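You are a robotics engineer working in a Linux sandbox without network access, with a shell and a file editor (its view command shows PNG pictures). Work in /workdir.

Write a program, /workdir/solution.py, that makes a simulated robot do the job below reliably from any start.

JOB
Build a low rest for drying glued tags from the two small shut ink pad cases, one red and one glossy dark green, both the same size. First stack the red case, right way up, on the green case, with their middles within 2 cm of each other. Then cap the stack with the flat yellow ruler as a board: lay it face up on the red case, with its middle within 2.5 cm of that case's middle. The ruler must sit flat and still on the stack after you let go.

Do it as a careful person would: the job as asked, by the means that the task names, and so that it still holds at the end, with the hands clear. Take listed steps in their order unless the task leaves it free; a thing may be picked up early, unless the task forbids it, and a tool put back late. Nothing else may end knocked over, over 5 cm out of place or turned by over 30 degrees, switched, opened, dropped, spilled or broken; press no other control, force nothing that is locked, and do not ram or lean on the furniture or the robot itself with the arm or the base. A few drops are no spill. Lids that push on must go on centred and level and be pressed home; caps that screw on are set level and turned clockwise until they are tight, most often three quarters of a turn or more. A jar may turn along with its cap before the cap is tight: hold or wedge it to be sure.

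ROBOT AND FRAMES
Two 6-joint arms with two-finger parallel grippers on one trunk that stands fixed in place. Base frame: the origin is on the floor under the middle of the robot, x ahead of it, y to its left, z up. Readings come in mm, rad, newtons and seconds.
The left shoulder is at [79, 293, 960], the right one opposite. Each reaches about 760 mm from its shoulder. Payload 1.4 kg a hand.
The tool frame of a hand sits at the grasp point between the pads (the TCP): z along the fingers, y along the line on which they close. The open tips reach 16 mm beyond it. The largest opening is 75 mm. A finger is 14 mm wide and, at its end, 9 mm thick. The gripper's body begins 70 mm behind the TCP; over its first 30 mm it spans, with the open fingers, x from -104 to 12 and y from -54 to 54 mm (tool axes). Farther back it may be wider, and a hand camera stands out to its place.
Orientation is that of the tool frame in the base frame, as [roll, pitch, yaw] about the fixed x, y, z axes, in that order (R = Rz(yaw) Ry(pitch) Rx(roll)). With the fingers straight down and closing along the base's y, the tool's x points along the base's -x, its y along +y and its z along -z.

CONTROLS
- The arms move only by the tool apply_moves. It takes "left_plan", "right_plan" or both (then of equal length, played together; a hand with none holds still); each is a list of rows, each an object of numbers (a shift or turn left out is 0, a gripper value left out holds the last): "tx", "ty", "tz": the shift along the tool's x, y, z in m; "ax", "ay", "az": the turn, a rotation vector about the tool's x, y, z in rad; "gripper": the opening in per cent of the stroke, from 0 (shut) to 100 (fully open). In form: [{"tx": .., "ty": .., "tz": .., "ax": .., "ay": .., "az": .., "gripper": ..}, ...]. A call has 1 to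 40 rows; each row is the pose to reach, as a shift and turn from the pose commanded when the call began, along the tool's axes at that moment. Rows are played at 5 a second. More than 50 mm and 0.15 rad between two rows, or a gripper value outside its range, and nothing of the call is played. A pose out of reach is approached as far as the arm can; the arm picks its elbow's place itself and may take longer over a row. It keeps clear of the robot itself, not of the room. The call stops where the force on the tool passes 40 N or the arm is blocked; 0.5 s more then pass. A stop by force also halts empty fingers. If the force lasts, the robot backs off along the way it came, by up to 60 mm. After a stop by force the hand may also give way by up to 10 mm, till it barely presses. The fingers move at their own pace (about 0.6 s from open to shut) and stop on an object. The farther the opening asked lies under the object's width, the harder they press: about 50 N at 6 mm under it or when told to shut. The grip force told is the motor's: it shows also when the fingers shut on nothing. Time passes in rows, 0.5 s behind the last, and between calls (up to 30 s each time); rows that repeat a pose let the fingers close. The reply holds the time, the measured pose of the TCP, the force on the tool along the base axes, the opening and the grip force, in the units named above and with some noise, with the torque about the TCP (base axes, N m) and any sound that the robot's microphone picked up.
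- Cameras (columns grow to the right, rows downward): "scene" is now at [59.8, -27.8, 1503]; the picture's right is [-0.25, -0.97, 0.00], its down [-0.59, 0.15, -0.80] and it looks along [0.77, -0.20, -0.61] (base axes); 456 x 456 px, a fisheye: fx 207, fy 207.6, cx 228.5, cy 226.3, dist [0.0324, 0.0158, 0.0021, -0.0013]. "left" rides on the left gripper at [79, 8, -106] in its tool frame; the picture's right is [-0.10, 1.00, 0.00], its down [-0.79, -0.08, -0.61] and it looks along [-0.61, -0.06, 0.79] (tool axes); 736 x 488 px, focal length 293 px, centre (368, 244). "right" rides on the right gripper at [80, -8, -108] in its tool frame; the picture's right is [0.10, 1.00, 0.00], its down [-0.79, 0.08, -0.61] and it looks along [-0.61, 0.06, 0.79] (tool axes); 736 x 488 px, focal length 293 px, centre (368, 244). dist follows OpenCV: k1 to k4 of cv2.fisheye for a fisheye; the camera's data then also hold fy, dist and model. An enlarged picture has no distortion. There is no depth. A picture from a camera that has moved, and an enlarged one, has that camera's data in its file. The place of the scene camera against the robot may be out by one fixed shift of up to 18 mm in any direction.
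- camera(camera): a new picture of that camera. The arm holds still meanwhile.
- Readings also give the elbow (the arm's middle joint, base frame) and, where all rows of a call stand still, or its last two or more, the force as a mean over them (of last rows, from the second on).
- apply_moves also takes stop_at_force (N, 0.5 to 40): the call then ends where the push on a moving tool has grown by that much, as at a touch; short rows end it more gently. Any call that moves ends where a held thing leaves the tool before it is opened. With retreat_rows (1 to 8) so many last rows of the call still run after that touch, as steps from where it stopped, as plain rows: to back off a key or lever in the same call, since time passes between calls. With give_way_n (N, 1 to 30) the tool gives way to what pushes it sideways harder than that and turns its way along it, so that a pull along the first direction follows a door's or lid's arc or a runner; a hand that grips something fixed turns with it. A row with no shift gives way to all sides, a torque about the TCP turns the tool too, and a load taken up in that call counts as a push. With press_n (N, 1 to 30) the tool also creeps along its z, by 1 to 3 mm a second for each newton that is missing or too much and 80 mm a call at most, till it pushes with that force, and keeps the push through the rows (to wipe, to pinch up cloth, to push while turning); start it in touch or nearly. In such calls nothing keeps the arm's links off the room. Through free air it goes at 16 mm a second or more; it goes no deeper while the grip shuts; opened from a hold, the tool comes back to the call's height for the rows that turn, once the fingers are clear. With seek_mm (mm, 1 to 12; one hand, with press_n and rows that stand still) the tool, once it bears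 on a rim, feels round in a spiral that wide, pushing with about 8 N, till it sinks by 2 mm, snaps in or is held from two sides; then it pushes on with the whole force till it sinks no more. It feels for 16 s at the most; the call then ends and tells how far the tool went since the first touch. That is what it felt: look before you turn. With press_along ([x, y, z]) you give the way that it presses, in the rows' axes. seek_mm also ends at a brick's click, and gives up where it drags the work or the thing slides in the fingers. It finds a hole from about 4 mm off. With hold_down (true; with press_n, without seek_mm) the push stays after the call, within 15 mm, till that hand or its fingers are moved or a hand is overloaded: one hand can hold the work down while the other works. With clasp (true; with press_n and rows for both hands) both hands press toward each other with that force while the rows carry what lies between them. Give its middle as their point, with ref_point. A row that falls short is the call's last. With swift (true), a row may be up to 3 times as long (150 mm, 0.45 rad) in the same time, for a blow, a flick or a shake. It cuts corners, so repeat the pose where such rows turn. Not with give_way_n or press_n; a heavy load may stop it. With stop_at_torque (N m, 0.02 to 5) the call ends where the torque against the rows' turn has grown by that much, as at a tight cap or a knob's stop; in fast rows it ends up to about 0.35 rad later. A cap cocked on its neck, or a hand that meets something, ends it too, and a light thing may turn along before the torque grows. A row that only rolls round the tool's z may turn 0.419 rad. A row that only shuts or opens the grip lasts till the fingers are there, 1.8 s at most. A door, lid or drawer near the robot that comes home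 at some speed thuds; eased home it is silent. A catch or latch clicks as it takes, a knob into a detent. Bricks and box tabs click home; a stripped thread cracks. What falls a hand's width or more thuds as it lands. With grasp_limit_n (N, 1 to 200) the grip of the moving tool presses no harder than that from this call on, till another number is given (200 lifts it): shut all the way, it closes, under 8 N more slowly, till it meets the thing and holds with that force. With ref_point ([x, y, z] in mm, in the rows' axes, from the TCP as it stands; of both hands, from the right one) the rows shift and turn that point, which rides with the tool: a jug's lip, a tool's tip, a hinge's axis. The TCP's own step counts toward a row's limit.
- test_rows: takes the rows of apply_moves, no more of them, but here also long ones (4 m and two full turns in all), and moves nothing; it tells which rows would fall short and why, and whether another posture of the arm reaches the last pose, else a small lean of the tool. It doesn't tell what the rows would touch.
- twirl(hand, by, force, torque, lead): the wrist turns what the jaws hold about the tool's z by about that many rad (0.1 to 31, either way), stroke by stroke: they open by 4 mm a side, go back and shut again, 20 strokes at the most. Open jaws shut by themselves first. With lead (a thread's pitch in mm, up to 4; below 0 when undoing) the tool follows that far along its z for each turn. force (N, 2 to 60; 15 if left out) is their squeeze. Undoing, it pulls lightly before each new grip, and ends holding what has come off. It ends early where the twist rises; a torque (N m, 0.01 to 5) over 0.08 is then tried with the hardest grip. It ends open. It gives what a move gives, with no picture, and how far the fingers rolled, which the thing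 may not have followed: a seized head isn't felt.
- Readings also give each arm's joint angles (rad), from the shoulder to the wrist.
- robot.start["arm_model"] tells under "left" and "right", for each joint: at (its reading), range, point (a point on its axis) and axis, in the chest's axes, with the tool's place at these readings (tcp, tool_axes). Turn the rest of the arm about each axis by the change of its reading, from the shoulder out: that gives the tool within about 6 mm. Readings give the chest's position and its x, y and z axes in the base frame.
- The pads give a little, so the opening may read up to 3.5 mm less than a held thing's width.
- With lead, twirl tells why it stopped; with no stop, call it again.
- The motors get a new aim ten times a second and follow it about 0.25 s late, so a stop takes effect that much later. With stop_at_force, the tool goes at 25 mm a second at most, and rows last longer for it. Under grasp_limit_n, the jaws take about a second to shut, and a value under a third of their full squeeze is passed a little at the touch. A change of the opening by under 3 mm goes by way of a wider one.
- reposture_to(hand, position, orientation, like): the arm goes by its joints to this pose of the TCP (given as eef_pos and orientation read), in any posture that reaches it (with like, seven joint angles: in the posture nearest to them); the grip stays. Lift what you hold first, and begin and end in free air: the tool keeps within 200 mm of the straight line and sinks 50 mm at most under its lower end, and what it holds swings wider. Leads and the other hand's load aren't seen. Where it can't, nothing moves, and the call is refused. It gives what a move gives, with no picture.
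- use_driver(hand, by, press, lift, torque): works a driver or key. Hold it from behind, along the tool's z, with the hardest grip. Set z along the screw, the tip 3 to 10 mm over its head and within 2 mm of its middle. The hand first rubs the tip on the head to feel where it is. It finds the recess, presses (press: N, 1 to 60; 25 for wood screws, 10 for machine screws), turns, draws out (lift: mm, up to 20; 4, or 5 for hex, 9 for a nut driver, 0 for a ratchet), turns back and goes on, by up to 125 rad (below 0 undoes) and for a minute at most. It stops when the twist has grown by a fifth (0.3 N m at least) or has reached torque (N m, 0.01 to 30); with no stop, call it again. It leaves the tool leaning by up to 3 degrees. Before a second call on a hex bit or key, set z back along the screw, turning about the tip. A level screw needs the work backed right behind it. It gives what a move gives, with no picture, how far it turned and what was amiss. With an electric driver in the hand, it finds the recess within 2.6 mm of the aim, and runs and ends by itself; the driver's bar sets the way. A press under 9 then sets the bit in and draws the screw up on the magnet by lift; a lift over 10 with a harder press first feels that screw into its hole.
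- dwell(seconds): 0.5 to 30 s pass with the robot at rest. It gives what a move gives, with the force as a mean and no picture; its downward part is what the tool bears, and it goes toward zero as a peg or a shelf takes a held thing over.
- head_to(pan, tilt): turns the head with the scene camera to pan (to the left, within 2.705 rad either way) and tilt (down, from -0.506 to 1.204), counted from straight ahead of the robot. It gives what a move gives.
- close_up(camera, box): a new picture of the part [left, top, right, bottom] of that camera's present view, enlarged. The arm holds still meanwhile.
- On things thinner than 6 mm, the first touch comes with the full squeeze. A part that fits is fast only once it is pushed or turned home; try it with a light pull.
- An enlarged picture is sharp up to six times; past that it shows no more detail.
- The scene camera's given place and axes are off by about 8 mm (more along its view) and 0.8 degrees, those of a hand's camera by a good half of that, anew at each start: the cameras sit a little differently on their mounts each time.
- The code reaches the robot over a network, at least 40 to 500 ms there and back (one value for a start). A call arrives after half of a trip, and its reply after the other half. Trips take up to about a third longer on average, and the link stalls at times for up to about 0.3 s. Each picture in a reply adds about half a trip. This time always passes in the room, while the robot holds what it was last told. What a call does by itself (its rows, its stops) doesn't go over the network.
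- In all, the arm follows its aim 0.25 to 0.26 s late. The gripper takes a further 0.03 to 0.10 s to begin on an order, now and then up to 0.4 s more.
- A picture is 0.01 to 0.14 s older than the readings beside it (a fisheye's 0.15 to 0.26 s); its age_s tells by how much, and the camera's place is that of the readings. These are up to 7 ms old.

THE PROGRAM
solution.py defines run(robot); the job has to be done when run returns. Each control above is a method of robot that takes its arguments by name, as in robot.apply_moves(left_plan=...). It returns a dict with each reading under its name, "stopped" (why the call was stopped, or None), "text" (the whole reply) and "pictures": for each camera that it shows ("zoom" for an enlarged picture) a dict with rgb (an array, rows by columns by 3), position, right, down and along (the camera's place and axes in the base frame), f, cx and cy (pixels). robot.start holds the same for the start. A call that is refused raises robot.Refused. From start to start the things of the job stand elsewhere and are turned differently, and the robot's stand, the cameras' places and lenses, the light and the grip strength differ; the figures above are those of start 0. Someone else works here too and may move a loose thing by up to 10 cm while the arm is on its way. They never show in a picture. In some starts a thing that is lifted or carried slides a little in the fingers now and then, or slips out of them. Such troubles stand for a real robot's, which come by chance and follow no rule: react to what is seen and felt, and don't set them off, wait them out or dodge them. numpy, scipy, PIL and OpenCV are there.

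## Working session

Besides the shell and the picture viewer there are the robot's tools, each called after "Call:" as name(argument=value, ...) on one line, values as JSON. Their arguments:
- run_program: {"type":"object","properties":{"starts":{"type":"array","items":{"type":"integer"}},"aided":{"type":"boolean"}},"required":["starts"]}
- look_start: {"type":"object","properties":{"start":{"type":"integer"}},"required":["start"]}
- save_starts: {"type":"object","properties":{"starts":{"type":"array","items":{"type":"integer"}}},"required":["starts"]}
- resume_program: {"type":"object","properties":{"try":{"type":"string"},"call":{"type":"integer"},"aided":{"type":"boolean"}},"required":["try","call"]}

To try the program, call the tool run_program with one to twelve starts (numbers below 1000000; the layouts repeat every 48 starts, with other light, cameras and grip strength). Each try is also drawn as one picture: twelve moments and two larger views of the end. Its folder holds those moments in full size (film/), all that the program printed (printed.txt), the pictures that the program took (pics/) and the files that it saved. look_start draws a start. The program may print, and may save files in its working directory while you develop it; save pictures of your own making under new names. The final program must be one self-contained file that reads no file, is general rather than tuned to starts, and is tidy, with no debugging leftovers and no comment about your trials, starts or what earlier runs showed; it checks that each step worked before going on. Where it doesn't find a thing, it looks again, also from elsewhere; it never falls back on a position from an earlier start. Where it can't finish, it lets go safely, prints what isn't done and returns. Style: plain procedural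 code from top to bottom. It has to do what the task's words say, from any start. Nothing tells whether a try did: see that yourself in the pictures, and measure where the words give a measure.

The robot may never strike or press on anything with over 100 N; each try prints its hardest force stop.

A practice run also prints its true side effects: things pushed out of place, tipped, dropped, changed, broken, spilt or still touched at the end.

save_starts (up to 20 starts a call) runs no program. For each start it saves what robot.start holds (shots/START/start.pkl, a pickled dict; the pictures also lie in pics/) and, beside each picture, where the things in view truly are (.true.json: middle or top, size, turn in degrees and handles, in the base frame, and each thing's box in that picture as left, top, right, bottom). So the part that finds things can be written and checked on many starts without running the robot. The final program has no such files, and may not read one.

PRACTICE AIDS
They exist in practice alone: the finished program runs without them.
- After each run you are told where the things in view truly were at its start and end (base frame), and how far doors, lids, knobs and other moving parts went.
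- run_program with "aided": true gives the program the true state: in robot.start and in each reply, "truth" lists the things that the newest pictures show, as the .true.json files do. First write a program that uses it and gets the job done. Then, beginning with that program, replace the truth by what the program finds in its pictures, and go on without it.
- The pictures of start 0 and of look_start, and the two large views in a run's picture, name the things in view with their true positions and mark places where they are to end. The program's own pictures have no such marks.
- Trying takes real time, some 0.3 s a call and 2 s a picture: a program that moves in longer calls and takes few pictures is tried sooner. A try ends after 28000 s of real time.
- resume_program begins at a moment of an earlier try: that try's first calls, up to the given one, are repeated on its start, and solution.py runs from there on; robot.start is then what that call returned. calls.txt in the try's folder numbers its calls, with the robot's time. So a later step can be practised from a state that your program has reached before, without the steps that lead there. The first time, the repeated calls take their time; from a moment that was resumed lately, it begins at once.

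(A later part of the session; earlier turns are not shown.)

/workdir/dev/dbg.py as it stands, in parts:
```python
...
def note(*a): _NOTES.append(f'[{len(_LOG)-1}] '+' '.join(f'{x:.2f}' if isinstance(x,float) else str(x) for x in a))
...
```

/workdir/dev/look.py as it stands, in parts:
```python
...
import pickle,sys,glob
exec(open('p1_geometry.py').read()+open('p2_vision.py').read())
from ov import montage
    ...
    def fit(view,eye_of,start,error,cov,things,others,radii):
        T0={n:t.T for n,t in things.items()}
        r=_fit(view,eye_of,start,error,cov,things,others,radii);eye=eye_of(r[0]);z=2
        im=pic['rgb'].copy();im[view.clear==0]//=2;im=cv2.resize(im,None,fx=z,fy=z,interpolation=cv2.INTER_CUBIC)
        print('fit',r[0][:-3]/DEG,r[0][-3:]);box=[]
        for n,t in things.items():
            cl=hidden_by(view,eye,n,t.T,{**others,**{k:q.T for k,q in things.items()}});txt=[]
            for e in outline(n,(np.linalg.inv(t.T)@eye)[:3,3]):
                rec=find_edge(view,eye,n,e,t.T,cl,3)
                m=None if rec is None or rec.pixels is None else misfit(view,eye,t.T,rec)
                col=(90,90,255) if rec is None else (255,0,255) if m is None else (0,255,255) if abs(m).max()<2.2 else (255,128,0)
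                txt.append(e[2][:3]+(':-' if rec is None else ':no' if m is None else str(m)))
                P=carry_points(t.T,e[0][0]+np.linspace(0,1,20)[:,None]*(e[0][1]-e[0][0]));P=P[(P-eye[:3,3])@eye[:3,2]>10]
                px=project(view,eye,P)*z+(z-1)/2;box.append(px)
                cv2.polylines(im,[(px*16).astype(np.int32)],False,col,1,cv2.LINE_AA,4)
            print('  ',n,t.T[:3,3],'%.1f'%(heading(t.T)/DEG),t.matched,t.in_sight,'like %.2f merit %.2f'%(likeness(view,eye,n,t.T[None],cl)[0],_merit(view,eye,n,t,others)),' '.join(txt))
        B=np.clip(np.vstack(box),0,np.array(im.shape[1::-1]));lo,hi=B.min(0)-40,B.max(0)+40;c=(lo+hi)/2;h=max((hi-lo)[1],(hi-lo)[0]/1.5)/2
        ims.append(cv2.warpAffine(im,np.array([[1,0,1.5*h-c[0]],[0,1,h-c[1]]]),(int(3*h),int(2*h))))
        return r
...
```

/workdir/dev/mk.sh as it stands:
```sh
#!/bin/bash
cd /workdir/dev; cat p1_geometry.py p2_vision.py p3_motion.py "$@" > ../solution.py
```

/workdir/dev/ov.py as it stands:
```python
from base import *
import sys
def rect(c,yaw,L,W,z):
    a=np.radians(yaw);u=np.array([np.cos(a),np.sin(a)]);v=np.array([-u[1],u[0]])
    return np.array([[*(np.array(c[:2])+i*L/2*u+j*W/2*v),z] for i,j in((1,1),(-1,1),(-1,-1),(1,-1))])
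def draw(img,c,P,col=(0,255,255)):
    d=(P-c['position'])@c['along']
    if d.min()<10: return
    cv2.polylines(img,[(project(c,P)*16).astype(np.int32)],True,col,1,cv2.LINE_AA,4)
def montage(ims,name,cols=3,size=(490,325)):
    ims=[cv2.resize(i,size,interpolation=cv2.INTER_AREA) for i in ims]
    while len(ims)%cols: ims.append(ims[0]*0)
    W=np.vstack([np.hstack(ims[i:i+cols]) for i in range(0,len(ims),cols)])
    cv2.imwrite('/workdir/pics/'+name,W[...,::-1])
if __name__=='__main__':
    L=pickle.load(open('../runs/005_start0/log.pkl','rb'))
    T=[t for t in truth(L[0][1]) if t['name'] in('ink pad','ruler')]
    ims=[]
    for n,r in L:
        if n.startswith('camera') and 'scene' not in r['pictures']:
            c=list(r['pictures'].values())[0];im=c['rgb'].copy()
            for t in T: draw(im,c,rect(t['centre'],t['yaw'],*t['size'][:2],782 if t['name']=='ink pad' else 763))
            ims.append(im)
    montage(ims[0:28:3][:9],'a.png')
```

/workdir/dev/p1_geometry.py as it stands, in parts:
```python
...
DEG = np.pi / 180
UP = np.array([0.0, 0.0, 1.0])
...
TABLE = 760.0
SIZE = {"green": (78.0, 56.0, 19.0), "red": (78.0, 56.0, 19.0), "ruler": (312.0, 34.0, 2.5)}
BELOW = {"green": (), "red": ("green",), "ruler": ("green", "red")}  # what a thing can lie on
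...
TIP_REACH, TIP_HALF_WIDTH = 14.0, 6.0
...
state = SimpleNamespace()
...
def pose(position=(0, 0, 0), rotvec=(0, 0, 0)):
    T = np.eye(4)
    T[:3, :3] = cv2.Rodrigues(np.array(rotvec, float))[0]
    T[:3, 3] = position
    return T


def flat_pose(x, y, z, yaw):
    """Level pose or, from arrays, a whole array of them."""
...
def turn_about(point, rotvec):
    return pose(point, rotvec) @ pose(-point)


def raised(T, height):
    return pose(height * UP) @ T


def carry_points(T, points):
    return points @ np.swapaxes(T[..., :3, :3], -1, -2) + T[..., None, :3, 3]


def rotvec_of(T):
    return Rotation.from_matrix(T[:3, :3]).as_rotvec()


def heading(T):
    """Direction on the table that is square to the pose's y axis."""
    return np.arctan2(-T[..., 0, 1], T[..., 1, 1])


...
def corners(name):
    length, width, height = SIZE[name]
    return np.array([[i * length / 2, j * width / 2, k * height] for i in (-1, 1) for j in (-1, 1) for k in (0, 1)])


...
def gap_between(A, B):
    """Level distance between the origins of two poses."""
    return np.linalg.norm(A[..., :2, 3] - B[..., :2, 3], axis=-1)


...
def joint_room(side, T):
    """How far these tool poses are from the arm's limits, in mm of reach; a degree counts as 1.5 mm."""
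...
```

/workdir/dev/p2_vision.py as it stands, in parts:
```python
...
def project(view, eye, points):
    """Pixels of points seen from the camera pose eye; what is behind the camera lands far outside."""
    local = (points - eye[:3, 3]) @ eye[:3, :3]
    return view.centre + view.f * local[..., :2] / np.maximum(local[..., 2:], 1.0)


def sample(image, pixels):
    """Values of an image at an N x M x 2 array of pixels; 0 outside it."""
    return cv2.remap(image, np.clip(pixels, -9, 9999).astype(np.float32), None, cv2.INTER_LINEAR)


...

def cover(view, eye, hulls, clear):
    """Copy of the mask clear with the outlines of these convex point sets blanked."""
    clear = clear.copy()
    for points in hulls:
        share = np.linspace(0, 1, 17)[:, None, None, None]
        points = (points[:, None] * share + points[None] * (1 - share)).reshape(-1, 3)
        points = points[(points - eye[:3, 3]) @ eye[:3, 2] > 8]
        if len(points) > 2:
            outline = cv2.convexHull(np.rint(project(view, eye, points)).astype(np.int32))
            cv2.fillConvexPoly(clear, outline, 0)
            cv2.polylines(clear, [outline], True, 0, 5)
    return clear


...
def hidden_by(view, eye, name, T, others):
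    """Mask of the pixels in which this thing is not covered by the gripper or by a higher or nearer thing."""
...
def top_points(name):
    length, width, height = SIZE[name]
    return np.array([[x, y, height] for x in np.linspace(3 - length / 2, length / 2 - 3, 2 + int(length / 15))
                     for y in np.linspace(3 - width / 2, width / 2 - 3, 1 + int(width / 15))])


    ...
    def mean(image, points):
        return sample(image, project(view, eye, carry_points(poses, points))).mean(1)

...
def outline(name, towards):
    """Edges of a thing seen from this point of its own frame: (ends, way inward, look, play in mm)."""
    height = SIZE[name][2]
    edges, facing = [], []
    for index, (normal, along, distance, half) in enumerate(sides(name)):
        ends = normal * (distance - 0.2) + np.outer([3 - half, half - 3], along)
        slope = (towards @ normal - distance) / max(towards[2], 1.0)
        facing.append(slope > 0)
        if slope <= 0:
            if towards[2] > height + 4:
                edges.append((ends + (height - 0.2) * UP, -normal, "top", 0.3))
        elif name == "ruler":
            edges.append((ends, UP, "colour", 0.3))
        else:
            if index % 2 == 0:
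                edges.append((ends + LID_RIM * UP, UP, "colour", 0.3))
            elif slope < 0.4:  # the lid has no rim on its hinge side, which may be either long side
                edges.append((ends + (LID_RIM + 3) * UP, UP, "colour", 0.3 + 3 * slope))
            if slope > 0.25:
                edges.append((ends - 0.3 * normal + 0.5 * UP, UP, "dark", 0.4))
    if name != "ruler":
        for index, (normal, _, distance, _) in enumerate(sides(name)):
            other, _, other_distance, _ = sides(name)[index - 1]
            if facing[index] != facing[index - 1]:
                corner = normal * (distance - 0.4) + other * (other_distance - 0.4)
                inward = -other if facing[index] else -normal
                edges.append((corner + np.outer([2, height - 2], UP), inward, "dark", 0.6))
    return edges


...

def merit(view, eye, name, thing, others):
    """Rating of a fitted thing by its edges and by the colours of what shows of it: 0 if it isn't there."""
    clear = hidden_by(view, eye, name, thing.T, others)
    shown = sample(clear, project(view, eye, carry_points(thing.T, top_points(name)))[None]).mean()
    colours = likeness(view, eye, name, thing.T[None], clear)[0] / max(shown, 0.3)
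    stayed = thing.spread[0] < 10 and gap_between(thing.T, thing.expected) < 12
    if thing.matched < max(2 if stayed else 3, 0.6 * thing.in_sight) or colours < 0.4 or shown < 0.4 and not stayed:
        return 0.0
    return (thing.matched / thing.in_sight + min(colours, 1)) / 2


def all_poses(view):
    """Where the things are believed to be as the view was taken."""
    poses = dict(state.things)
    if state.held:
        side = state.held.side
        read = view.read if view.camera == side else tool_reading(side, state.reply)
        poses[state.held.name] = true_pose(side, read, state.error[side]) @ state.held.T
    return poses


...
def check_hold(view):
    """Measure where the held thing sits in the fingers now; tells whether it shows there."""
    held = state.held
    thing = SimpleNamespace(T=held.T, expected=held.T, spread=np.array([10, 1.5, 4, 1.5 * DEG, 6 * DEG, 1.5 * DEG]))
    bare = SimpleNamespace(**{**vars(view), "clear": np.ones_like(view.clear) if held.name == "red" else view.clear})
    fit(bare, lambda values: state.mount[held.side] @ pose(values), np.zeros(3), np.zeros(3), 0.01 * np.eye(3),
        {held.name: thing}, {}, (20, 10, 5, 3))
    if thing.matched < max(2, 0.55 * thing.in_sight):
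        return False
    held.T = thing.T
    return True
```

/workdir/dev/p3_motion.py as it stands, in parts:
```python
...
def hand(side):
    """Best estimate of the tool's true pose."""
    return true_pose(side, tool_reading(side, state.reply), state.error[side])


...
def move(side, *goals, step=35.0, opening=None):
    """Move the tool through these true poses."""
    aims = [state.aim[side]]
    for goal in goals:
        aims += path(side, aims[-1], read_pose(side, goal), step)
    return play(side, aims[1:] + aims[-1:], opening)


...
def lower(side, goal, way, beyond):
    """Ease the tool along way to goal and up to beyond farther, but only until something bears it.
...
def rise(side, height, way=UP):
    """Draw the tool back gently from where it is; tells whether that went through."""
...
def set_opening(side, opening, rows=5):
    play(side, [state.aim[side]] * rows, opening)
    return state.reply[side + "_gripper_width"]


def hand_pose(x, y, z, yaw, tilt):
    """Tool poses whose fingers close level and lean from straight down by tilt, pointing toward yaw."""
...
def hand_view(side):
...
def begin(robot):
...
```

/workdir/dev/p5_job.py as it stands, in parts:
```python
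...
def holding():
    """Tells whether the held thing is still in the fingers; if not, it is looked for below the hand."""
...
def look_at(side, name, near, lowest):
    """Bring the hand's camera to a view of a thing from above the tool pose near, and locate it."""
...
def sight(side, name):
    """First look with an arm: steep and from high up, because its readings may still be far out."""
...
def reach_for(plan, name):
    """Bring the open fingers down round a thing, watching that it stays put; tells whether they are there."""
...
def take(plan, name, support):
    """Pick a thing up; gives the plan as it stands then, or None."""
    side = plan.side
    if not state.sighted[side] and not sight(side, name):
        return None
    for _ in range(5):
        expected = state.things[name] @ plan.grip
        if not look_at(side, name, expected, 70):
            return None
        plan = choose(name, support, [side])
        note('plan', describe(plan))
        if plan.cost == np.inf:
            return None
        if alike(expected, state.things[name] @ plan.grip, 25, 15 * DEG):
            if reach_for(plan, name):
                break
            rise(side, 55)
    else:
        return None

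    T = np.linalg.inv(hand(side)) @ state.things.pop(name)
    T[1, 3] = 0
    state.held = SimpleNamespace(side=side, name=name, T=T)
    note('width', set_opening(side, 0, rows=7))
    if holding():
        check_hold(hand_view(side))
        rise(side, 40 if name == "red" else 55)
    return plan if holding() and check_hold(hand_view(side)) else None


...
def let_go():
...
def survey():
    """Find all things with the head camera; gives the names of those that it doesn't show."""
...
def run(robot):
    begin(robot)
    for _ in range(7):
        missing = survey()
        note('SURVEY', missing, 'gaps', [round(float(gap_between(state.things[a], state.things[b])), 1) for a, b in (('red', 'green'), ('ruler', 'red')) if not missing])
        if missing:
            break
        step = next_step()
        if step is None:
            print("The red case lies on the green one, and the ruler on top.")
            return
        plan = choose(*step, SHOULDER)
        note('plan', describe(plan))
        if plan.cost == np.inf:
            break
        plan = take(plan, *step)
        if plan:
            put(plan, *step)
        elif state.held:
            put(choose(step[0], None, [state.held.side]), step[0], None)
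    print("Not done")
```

View /workdir/pics/a.png

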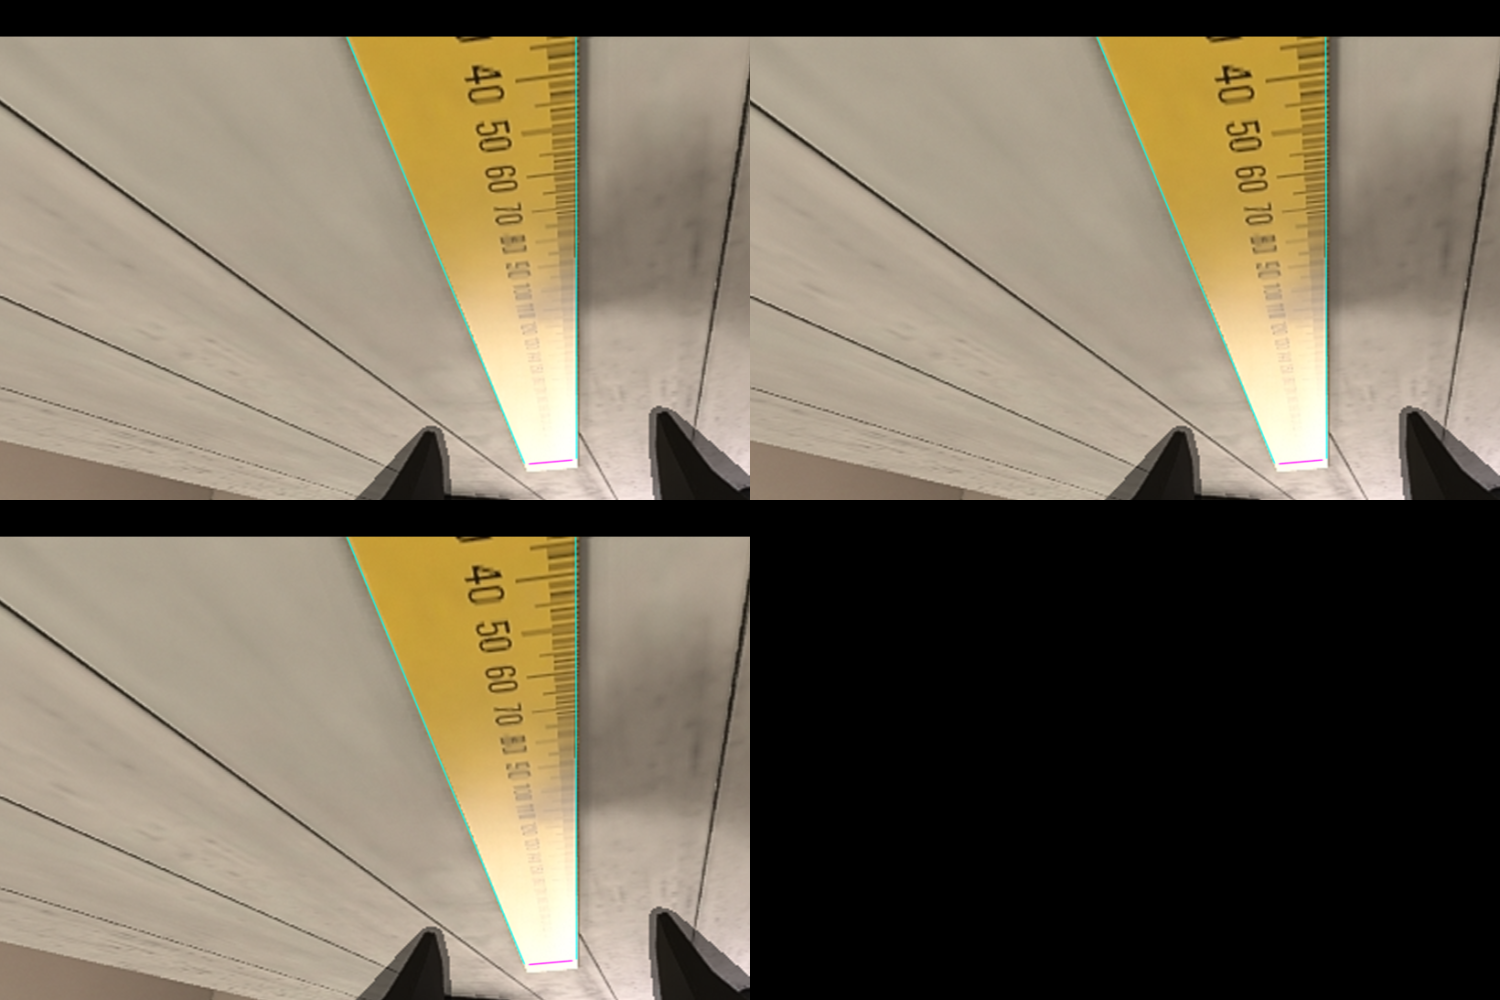

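```bash
cd /workdir/dev; python - <<'E'
s=open('p2_vision.py').read()
a=s.index('def merit(');b=s.index('def all_poses')
s=s[:a]+'''def merit(view, eye, name, thing, others):
    """Rating of a fitted thing by its edges and by the colours of what shows of it: 0 if it isn't there."""
    clear = hidden_by(view, eye, name, thing.T, others)
    shown = sample(clear, project(view, eye, carry_points(thing.T, top_points(name)))[None]).mean()
    stayed = thing.spread[0] < 10 and gap_between(thing.T, thing.expected) < 12
    if thing.matched < max(2 if stayed else 3, 0.6 * thing.in_sight) or shown < 0.4 and not stayed:
        return 0.0
    inside = clear > cover(view, eye, [carry_points(thing.T, corners(name))], clear, 1)
    colour = view.colour[name][inside]
    solid = np.maximum.reduce([colour, 0.8 * view.glare[inside], view.dark[inside] * (name != "ruler")])
    thing.dbg = (colour.mean(), solid.mean())
    if len(colour) < 40 or colour.mean() < 0.08 or solid.mean() < 0.5:
        return 0.0
    return (thing.matched / thing.in_sight + solid.mean()) / 2


'''+s[b:]
s=s.replace("def cover(view, eye, hulls, clear):","def cover(view, eye, hulls, clear, pen=5):").replace("cv2.polylines(clear, [outline], True, 0, 5)","cv2.polylines(clear, [outline], True, 0, pen)")
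open('p2_vision.py','w').write(s)
s=open('look.py').read().replace("' '.join(txt))","np.round(getattr(t,'dbg',0),2).tolist(),' '.join(txt))");open('look.py','w').write(s)
s=open('p1_geometry.py').read().replace("56.0, 19.0","56.0, 20.0");open('p1_geometry.py','w').write(s)
s=open('p2_vision.py').read().replace("(height - 0.2) * UP","(height - (0.2 if name == \"ruler\" else 0.8)) * UP");open('p2_vision.py','w').write(s)
s=open('p5_job.py').read().replace("for _ in range(7):","for _ in range(6):").replace("    for _ in range(5):\n        expected","    for _ in range(4):\n        expected");open('p5_job.py','w').write(s)
E
cat > n.sh <<'E'
#!/bin/bash
# n.sh RUN [from] [to] [all]
f=$(ls -d /workdir/runs/$1*|head -1)/notes.txt
awk -v a=${2:-0} -v b=${3:-9999} '{k=substr($1,2)+0; if(k>=a&&k<=b)print}' $f | sed 's/ink p //g; s/\.0,/,/g; s/\.0\]/]/g; s/  */ /g; s/\[ /[/g; s/ \]/]/g; s/ [0-9.]*s$//' | if [ -z "$4" ]; then grep -vE ' lower | truth | rise ' | sed 's/ err .*//'; else cat; fi | cut -c1-140 | head -${N:-70}
E
chmod +x n.sh; python look.py 010 66 | cut -c1-170; ./mk.sh p4_plan.py p5_job.py dbg.py
```

```text
fit [ 0.5 -0.7  1.4  0.7] [-15.1  13.9  -1.2]
   ruler [488.4 155.3 760. ] 124.9 2 3 like 0.34 merit 0.74 [0.6399999856948853, 0.8199999928474426] col:- top[ 0.5 -0.2] top:no top[ 0.6 -0. ]
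fit [ 0.5 -0.6  1.4  0.7] [-14.9  13.9  -1. ]
   ruler [488.4 155.3 760. ] 124.9 2 3 like 0.34 merit 0.75 [0.6399999856948853, 0.8299999833106995] col:- top[ 0.5 -0.2] top:no top[ 0.5 -0.4]
fit [ 0.5 -0.6  1.4  0.7] [-15.   13.9  -1. ]
   ruler [488.4 155.3 760. ] 124.9 2 3 like 0.34 merit 0.75 [0.6399999856948853, 0.8199999928474426] col:- top[ 0.5 -0.2] top:no top[ 0.4 -0.4]
fit [ 0.7 -0.5  1.2  0.9] [-15.6  13.8  -0.8]
   ruler [489.5 156.1 760. ] 125.1 2 3 like 0.32 merit 0.75 [0.6399999856948853, 0.8299999833106995] col:- top[ 0.7 -0.2] top:no top[0.6 0. ]
   green [ 561.5 -113.6  760. ] -7.8 1 1 like 0.10 merit 0.00 0 top:- dar[0.1 0.6] col:- dar:- top:- dar:- dar:-
   red [567.  -96.4 779. ] 22.2 2 3 like 0.30 merit 0.73 [0.28999999165534973, 0.7900000214576721] top:- dar[ 5.5 -3.1] top:- top[0.5 0.2] dar[-1.9  1.8] dar:-
fit [ 0.6 -0.7  1.1  0.9] [-15.9  12.9  -1.1]
   ruler [488.8 155.6 760. ] 124.9 2 3 like 0.34 merit 0.74 [0.6399999856948853, 0.8199999928474426] col:- top[ 0.6 -0.2] top:no top[0.7 0.1]
   red [566.8 -98.7 779. ] 22.2 2 3 like 0.29 merit 0.73 [0.30000001192092896, 0.7799999713897705] top:- dar[ 5.1 -3.4] top:- top[ 0.2 -0.2] dar[-1.9  1.8] dar:-
locate True
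```

Call:
run_program(starts=[1], aided=true)

```text
start 1: the program ran to its end; ended at 127 s after 101 calls; force stops 0; side effects: none; picture: runs/011_start1/film.png
truly, at the start (base frame, mm): ink pad middle [441.0, -57.0, 768.0], turned -96.0 degrees; ink pad middle [580.0, -112.0, 768.0], turned 173.0 degrees; ruler middle [503.0, 141.0, 761.0], turned -54.0 degrees; red ink pad lid middle [439.0, -56.0, 778.0], turned to -0.0 degrees (shut 0.0, open 150.0); green ink pad lid middle [580.0, -110.0, 778.0], turned to -0.0 degrees (shut 0.0, open 150.0); card scrap middle [445.0, 325.0, 760.0], turned -31.0 degrees; black card strip middle [564.0, 246.0, 760.0]; gift tag middle [336.0, 435.0, 760.0], turned 53.0 degrees; patterned paper strip middle [637.0, 210.0, 761.0]; gift tag middle [276.0, 488.0, 760.0], turned 40.0 degrees; journal card middle [421.0, 506.0, 760.0], turned -49.0 degrees
truly, at the end (base frame, mm): ink pad middle [582.0, -111.0, 788.0], turned -162.0 degrees; ink pad middle [580.0, -112.0, 768.0], turned 173.0 degrees; ruler middle [574.0, -106.0, 801.0], turned -37.0 degrees; gift tag middle [336.0, 435.0, 760.0], turned 53.0 degrees; gift tag middle [276.0, 488.0, 760.0], turned 40.0 degrees; gift tag middle [226.0, 552.0, 760.0], turned 57.0 degrees; journal card middle [421.0, 506.0, 760.0], turned -49.0 degrees; journal card middle [357.0, 576.0, 760.0], turned -40.0 degrees; card scrap middle [445.0, 325.0, 760.0], turned -31.0 degrees; journal card middle [283.0, 636.0, 760.0], turned -52.0 degrees; corner rounder lever middle [552.0, 474.0, 809.0], turned to -0.0 degrees (shut 0.0, open 16.0); corner rounder middle [541.0, 463.0, 783.0], turned -45.0 degrees; rubber stamp middle [502.0, 594.0,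 773.0], turned -41.0 degrees; rubber stamp middle [449.0, 647.0, 773.0], turned -50.0 degrees; pencil middle [400.0, 774.0, 764.0], turned 47.0 degrees; pencil middle [368.0, 792.0, 764.0], turned 43.0 degrees
truly, parts that move: red ink pad lid turns from 0 (shut) to 150 (open) degrees: -0 at the start, -0 to -0 on the way, -0 at the end; green ink pad lid turns from 0 (shut) to 150 (open) degrees: -0 at the start, -0 to -0 on the way, -0 at the end; corner rounder lever turns from 0 (shut) to 16 (open) degrees: -0 at the start, -0 to -0 on the way, -0 at the end; punch pliers handle turns from 0 (shut) to 19 (open) degrees: -0 at the start, -0 to -0 on the way, -0 at the end; finished flipbook cover turns from 0 (shut) to 160 (open) degrees: -0 at the start, -0 to -0 on the way, -0 at the end; white flipbook page turns from 0 (shut) to 125 (open) degrees: -0 at the start, -0 to -0 on the way, -0 at the end; finished flipbook flap turns from -8 (shut) to 150 (open) degrees: -0 at the start, -0 to -0 on the way, -0 at the end; closure flap turns from 0 (shut) to 178 (open) degrees: 163 at the start, 163 to 163 on the way, 163 at the end
The red case lies on the green one, and the ruler on top.
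```

```bash
cd /workdir/dev; ./n.sh 011 | head -50
```

```text
[6] look scene green True [565.4 -101.3 760.] -7
[7] look scene red True [426.7 -46.2 760.] 84
[8] look scene ruler True [489.1 152.6 760.] 126
[8] SURVEY [] gaps [149.1, 208.5]
[8] plan right cost 0.1 tilt 28 back 0 final True goal [565.4 -101.2 780.] 23
[10] look right red True [426.8 -45.3 760.] 84 moved [1.1 0.] 0.1
[12] look right red True [427.3 -45.8 760.] 84 moved [-0.5 -0.5] -0.4
[12] plan right cost 0.1 tilt 28 back 0 final True goal [566.7 -101.9 780.] 17
[14] look right red True [427.2 -45.4 760.] 84 moved [0.3 0.1] -0.0
[22] look right red True [427.2 -45.2 760.] 84 moved [0.2 0.1] 0.1
[22] down False True [1. 1.8 -0.6] [-1.4 -0.8 1.4]
[23] width 55.00
[24] hold True [-0.7 -0. -0.] [0.2 -0. 0.1]
[29] hold True [-0.1 -0. 0.1] [0.1 0. -0.]
[31] hold True [-0. -0. -0.] [0.2 0. -0.]
[31] look right green True [565.1 -100.8 760.] -7 moved [-1.5 0.7] 0.2
[31] plan right cost 0.0 tilt 28 back 1 final True goal [565.1 -100.8 780.] 18
[33] hold True [-0.2 -0.1 0.1] [-0.1 0.1 0.2]
[33] look right green True [564.8 -101.4 760.] -8 moved [-0.2 -0.7] -0.1
[43] down True [-0.7 0. -0.4]
[45] hold True [0.4 0. -0.2] [-0.2 -0.2 -0.1]
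[52] look right red True [566.3 -100.2 780.] 18 moved [-0.3 0.3] 0.0
[57] look scene green True [564.6 -101.2 760.] -7 moved [0.2 -0.3] 0.3
[57] SURVEY [] gaps [2.5, 265.7]
[57] plan left cost 0.6 tilt 40 back 18 final True goal [567. -100.3 800.] 142
[59] look left ruler True [489.9 153.3 760.] 125 moved [-0.8 -0.3] 0.0
[61] look left ruler True [490.4 152.8 760.] 125 moved [-0.7 -0.1] -0.1
[61] plan left cost 0.7 tilt 40 back 36 final True goal [567. -100.3 800.] 142
[63] look left ruler True [490.1 152.6 760.] 125 moved [0. 0.3] -0.2
[73] look left ruler True [490.4 152.9 760.] 125 moved [-0. -0.4] -0.0
[73] down True True [-1. 1.1 -1.8] [2.3 -0.2 0.4]
[74] width 32.40
[75] hold True [0. -0.1 0.1] [-0. -0.5 0.7]
[80] hold True [-2.5 0.2 -1.] [-0. -2.1 -0.2]
[82] hold True [-2.7 -0.1 -0.8] [-0.4 -1.6 -0.3]
[82] look left red True [567.8 -99.9 780.] 17 moved [1.8 -0.4] 0.0
[82] plan left cost 0.0 tilt 45 back 40 final True goal [567.8 -99.9 800.] 142
[84] hold True [-7.5 -0.2 -1.] [-0.3 -0.3 0.2]
[84] look left red True [567.8 -99.4 780.] 17 moved [0.1 0.5] 0.1
[87] down False [-0.4 0.9 -1.]
[89] hold True [6.4 0.2 0.3] [0.2 0.4 -0.1]
[96] look left ruler True [562.5 -96.7 800.] 142 moved [1.4 0.2] 0.2
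[101] look scene green True [565.8 -101.6 760.] -8 moved [-0.5 -0.7] 0.0
[101] SURVEY [] gaps [2.6, 9]
```

View /workdir/runs/011_start1/film.png

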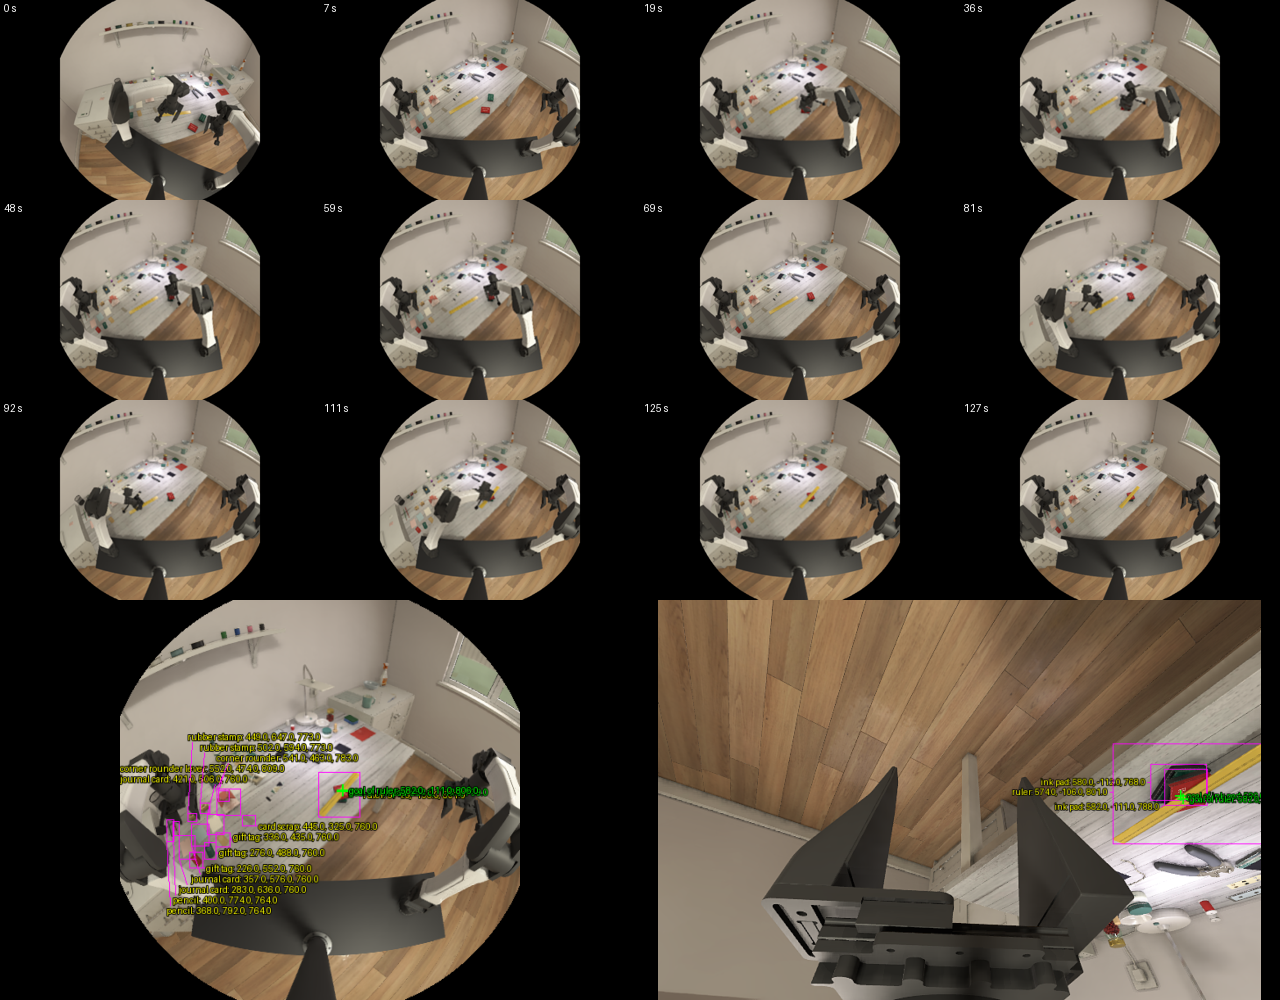

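```bash
cd /workdir/dev; ./n.sh 011 64 96 all | sed 's/ err .*//'; python show.py 011 73 75 80 82 84 96
```

```text
[65] lower [0.4 -0.3 -15.9] lag 4.90 [0. 0.1 0.] [-1.9, -0.3, 1.5]
[66] lower [2.1 -0.5 -11.1] lag 3.10 [-0.3 -0.3 0.3] [-2.3, 1.8, 1.8]
[67] lower [-0.9 0.1 -8.4] lag 3.40 [0. 0.1 0.] [-2, 1, 1.6]
[68] lower [-2.5 0.2 -6.9] lag 4.90 [0.2 0.4 -0.1] [-0.4, 0.7, 1.6]
[69] lower [-2.1 -0.1 -4.1] lag 5.10 [0.4 0.2 -0.1] [0.5, 0.9, 2.1]
[70] lower [-1.5 0.1 -3.1] lag 7.10 [0.3 0.2 -0.1] [-0.2, 0.5, 2]
[71] lower [-1.4 0.1 -2.9] lag 9.90 [0.3 0.2 -0.1] [-0.4, 2.2, 4.9]
[72] lower [-1.4 0.2 -2.6] lag 12.60 [-0.1 0.5 -0.] [-4, 1.4, 5.6]
[73] truth [582, -111, 788] -162.0 0 | [580, -112, 768] 173.0 0 | ruler [503, 141, 761] -54.0 0
[73] look left ruler True [490.4 152.9 760.] 125 moved [-0. -0.4] -0.0
[73] down True True [-1. 1.1 -1.8] [2.3 -0.2 0.4]
[74] width 32.40
[75] truth [582, -111, 788] -162.0 0 | [580, -112, 768] 173.0 0 | ruler [503, 139, 761] -54.0 0
[75] hold True [0. -0.1 0.1] [-0. -0.5 0.7]
[78] rise [0.4 -1.8 -14.4] [0.6 -0.4 -0.3]
[80] truth [582, -111, 788] -162.0 0 | [580, -112, 768] 173.0 0 | ruler [503, 141, 811] -54.0 3
[80] hold True [-2.5 0.2 -1.] [-0. -2.1 -0.2]
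[82] truth [582, -111, 788] -162.0 0 | [580, -112, 768] 173.0 0 | ruler [529, -167, 831] -38.0 2
[82] hold True [-2.7 -0.1 -0.8] [-0.4 -1.6 -0.3]
[82] look left red True [567.8 -99.9 780.] 17 moved [1.8 -0.4] 0.0
[82] plan left cost 0.0 tilt 45 back 40 final True goal [567.8 -99.9 800.] 142
[84] truth [582, -111, 788] -162.0 0 | [580, -112, 768] 173.0 0 | ruler [579, -108, 816] -37.0 1
[84] hold True [-7.5 -0.2 -1.] [-0.3 -0.3 0.2]
[84] look left red True [567.8 -99.4 780.] 17 moved [0.1 0.5] 0.1
[85] lower [-0.8 0.3 -2.9] lag -11.23 [0.4 -1.5 0.1] [3.5, -2.9, -1.4]
[86] lower [-0.3 0.6 -1.8] lag -10.83 [0.1 -0.6 0.] [4.8, -4.8, -1.3]
[87] lower [-0.4 0.9 -1.] lag -10.13 [0.2 0.2 -0.1] [5.4, -5.1, -1.5]
[87] down False [-0.4 0.9 -1.]
[89] truth [582, -111, 788] -162.0 0 | [580, -112, 768] 173.0 0 | ruler [574, -106, 802] -38.0 1
[89] hold True [6.4 0.2 0.3] [0.2 0.4 -0.1]
[94] rise [2. -1.8 -12.5] [-0. -0.6 0.]
[96] truth [582, -111, 788] -162.0 0 | [580, -112, 768] 173.0 0 | ruler [574, -106, 801] -37.0 0
[96] look left ruler True [562.5 -96.7 800.] 142 moved [1.4 0.2] 0.2
```

View /workdir/pics/a.png

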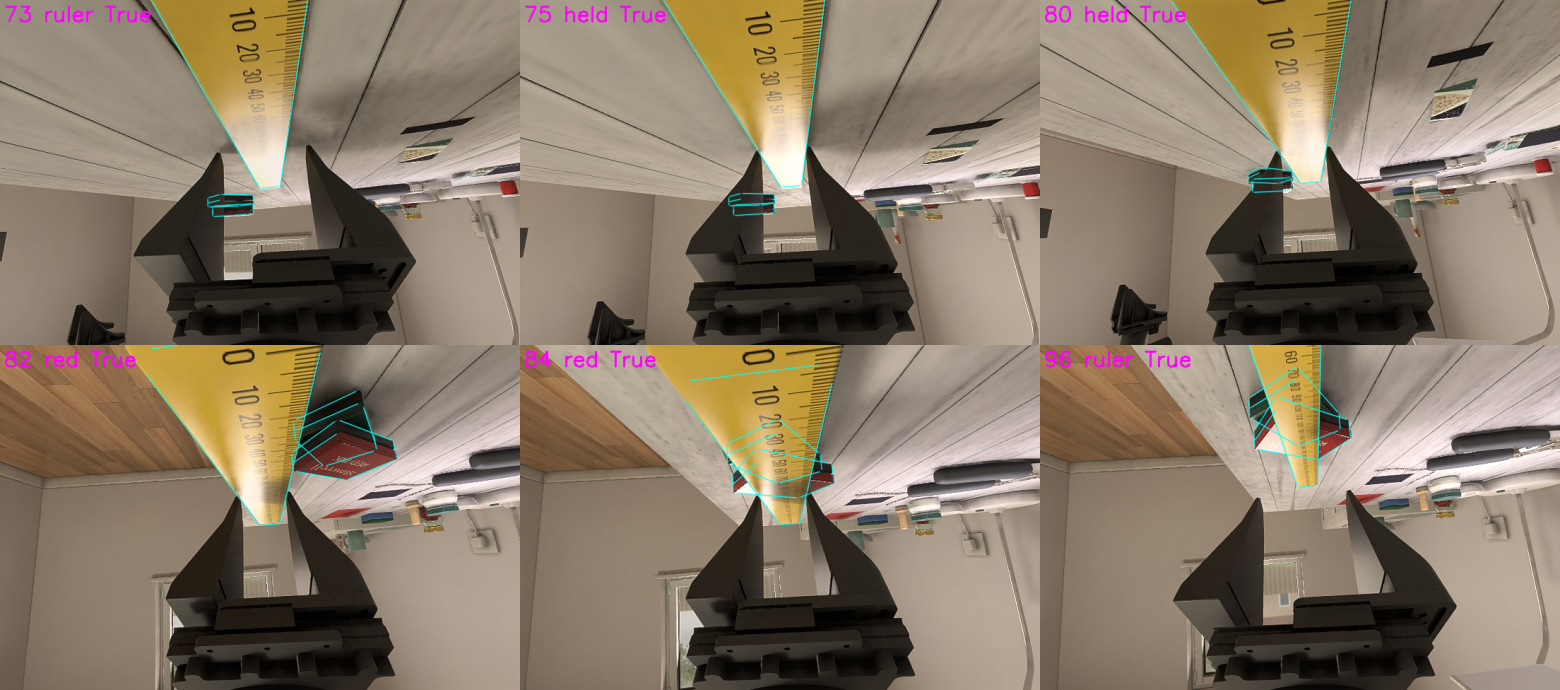

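```bash
cd /workdir/dev; python - <<'E'
s=open('p2_vision.py').read()
s=s.replace('''    thing = SimpleNamespace(T=held.T, expected=held.T, spread=np.array([10, 1.5, 4, 1.5 * DEG, 6 * DEG, 1.5 * DEG]))
''','''    spread = np.array([10 if held.name == "red" else 0, 1.5, 6, 1.5 * DEG, 6 * DEG, 1.5 * DEG])
    thing = SimpleNamespace(T=held.T, expected=held.T, spread=spread)
''')
open('p2_vision.py','w').write(s)
E
cat > e5.py <<'E'

def run(robot):
    begin(robot);survey();sight('left','ruler');side='left';name='ruler'
    for back,tilt in((15,45),(36,40),(60,40),(90,40),(60,20),(100,10)):
        t=tilt*DEG;T=state.things[name]
        flip=0 if np.cos(heading(T)+0.9)>0 else np.pi
        g=flat_pose(0,0,0,flip)@hand_pose(-TIP_REACH*np.sin(t)-back,0,TIP_REACH*np.cos(t)+TIP_HALF_WIDTH*np.sin(t),0,t)
        plan=SimpleNamespace(side=side,grip=g,goal=T,final=False,cost=0)
        note('=== back',back,'tilt',tilt,'room',float(joint_room(side,T@g)))
        look_at(side,name,T@g,70)
        if not reach_for(plan,name): note('reach failed');rise(side,55);continue
        H=np.linalg.inv(hand(side))@state.things.pop(name);H[1,3]=0
        state.held=SimpleNamespace(side=side,name=name,T=H);note('width',set_opening(side,0,rows=7))
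        check_hold(hand_view(side));H=state.held.T
        def rep(tag):
            ok=check_hold(hand_view(side));note('##',tag,ok,'droop',rotvec_of(np.linalg.inv(H)@state.held.T)[1]/DEG,'width',state.reply['left_gripper_width'])
        rise(side,55);rep('lift')
        if not holding(): continue
        state.reply=robot.dwell(seconds=6);rep('dwell')
        P=hand(side);move(side,pose((-40,90,0))@turn_about(P[:3,3],-0.4*UP)@P,P);rep('carry')
        if not holding(): continue
        move(side,raised(plan.goal,18)@np.linalg.inv(state.held.T),step=20.);rep('low')
        lower(side,plan.goal@np.linalg.inv(state.held.T),-UP,0);let_go()
E
./mk.sh p4_plan.py p5_job.py e5.py dbg.py
```

```text
(no output)
```

Call:
run_program(starts=[1], aided=true)

```text
start 1: the program ran to its end; ended at 268 s after 210 calls; force stops 0; side effects: none; picture: runs/012_start1/film.png
truly, at the start (base frame, mm): ink pad middle [441.0, -57.0, 768.0], turned -96.0 degrees; ink pad middle [580.0, -112.0, 768.0], turned 173.0 degrees; ruler middle [503.0, 141.0, 761.0], turned -54.0 degrees; red ink pad lid middle [439.0, -56.0, 778.0], turned to -0.0 degrees (shut 0.0, open 150.0); green ink pad lid middle [580.0, -110.0, 778.0], turned to -0.0 degrees (shut 0.0, open 150.0); card scrap middle [445.0, 325.0, 760.0], turned -31.0 degrees; black card strip middle [564.0, 246.0, 760.0]; gift tag middle [336.0, 435.0, 760.0], turned 53.0 degrees; patterned paper strip middle [637.0, 210.0, 761.0]; gift tag middle [276.0, 488.0, 760.0], turned 40.0 degrees; journal card middle [421.0, 506.0, 760.0], turned -49.0 degrees
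truly, at the end (base frame, mm): ink pad middle [441.0, -57.0, 768.0], turned -96.0 degrees; ink pad middle [580.0, -112.0, 768.0], turned 173.0 degrees; ruler middle [459.0, 190.0, 762.0], turned -72.0 degrees; card scrap middle [445.0, 325.0, 760.0], turned -31.0 degrees; black card strip middle [564.0, 246.0, 760.0]; gift tag middle [336.0, 435.0, 760.0], turned 53.0 degrees; patterned paper strip middle [637.0, 210.0, 761.0]; corner rounder lever middle [552.0, 474.0, 809.0], turned to -0.0 degrees (shut 0.0, open 16.0); corner rounder middle [541.0, 463.0, 783.0], turned -45.0 degrees; white chenille tie middle [663.0, 348.0, 763.0]; journal card middle [421.0, 506.0, 760.0], turned -49.0 degrees; white chenille tie middle [690.0, 358.0, 777.0]; finished flipbook cover middle [703.0, 358.0, 772.0], turned to -0.0 degrees (shut 0.0, open 160.0); gift tag middle [276.0, 488.0, 760.0], turned 40.0 degrees; finished flipbook middle [713.0, 352.0, 768.0], turned -45.0 degrees; finished flipbook flap middle [730.0, 346.0, 770.0], turned to -0.0 degrees (shut -8.0, open 150.0)
truly, parts that move: red ink pad lid turns from 0 (shut) to 150 (open) degrees: -0 at the start, -0 to -0 on the way, -0 at the end; green ink pad lid turns from 0 (shut) to 150 (open) degrees: -0 at the start, -0 to -0 on the way, -0 at the end; corner rounder lever turns from 0 (shut) to 16 (open) degrees: -0 at the start, -0 to -0 on the way, -0 at the end; finished flipbook cover turns from 0 (shut) to 160 (open) degrees: -0 at the start, -0 to -0 on the way, -0 at the end; white flipbook page turns from 0 (shut) to 125 (open) degrees: -0 at the start, -0 to -0 on the way, -0 at the end; finished flipbook flap turns from -8 (shut) to 150 (open) degrees: -0 at the start, -0 to -0 on the way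, -0 at the end
```

```bash
cd /workdir/dev; grep -E '===|##|STOP|fail|down|False' ../runs/012*/notes.txt | cut -c1-110 | head -60
```

```text
[10] === back 15 tilt 45 room 72.65
[24] down True True [ 1.1 -2.  -1.8] [-0.3 -0.3  2.9]
[31] hold False [ 0. -0. -0.] [-0.  0.  0.]
[31] ## lift False droop 0.00 width 32.40
[33] ## dwell True droop 1.59 width 32.40
[35] hold False [-0.  0. -0.] [ 0. -0. -0.]
[35] ## carry False droop 1.59 width 32.40
[37] ## low True droop 6.33 width 32.40
[49] hold False [ 0. -0.  0.] [ 0. -0. -0.]
[56] === back 36 tilt 40 room 72.97
[70] down True True [-1.5  0.6 -1.5] [ 1.9 -1.   0.3]
[72] hold False [-0. -0. -0.] [ 0. -0. -0.]
[77] ## lift True droop 3.63 width 32.50
[79] ## dwell True droop 2.90 width 32.50
[81] ## carry True droop 3.78 width 32.50
[83] ## low True droop -0.12 width 32.50
[93] hold False [0. 0. 0.] [-0.  0.  0.]
[100] === back 60 tilt 40 room 70.34
[115] look left ruler False    err [ 1.2 -0.2  0.8  1.2] [-15.4   4.2   0.1] 0.4s
[115] down True False [-0.7 -0.2 -1.8] [ 1.3 -0.7  1.3]
[115] reach failed
[119] === back 90 tilt 40 room 67.75
[134] look left ruler False    err [ 1.3 -0.2  0.7  1.2] [-15.4   4.1   0.8] 0.4s
[134] down True False [-2.6 -0.  -2.2] [ 2.5 -2.2  0.8]
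[134] reach failed
[138] === back 60 tilt 20 room 91.35
[153] down True True [-3.3  0.7 -0.8] [ 2.5 -2.4 -0. ]
[160] ## lift True droop -0.16 width 32.10
[162] ## dwell True droop -0.23 width 32.10
[164] ## carry True droop -0.09 width 32.10
[166] ## low True droop -0.04 width 32.10
[184] === back 100 tilt 10 room 77.43
[199] down True True [ 1.3 -2.4  0.3] [-2.8 -0.2  0.2]
[206] ## lift True droop -3.50 width 32.50
[208] ## dwell True droop -3.51 width 32.50
[209] STOPPED stopped in row 9 (left hand): the held thing left the tool; the commanded pose is now the measur
[210] ## carry True droop 4.40 width 0.00
```

```bash
cd /workdir/dev; grep -E 'truth' ../runs/012*/notes.txt | sed 's/truth.*ruler//' | awk '{k=substr($1,2)+0; if(k>=24&&k<=93||k>=153)printf "%s; ", $0}' | sed 's/  */ /g;s/\.0//g'; python show.py 012 24 26 31 33 35 37 49 72 77 83 115 206
```

```text
[24] [503, 141, 761] -54 0; [26] [506, 142, 761] -54 0; [31] [505, 142, 815] -55 0; [33] [505, 142, 816] -55 0; [35] [504, 142, 812] -55 5; [37] [501, 143, 777] -55 6; [49] [503, 139, 762] -58 1; [56] [503, 139, 761] -58 0; [58] [503, 139, 761] -58 0; [60] [503, 139, 761] -58 0; [70] [503, 139, 761] -58 0; [72] [509, 139, 762] -59 0; [77] [507, 139, 814] -59 0; [79] [508, 139, 814] -59 0; [81] [508, 140, 811] -59 1; [83] [498, 141, 775] -60 5; [93] [503, 139, 763] -59 1; [153] [503, 139, 761] -59 0; [155] [506, 140, 761] -60 0; [160] [506, 139, 815] -60 0; [162] [506, 139, 816] -60 0; [164] [501, 141, 816] -60 0; [166] [502, 141, 783] -59 1; [177] [503, 140, 761] -59 0; [184] [503, 140, 761] -59 0; [186] [503, 140, 761] -59 0; [188] [503, 140, 761] -59 0; [199] [503, 140, 761] -59 0; [201] [506, 140, 762] -59 0; [206] [506, 141, 806] -59 5; [208] [507, 141, 807] -59 5; [210] [459, 190, 762] -72 0; 
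```

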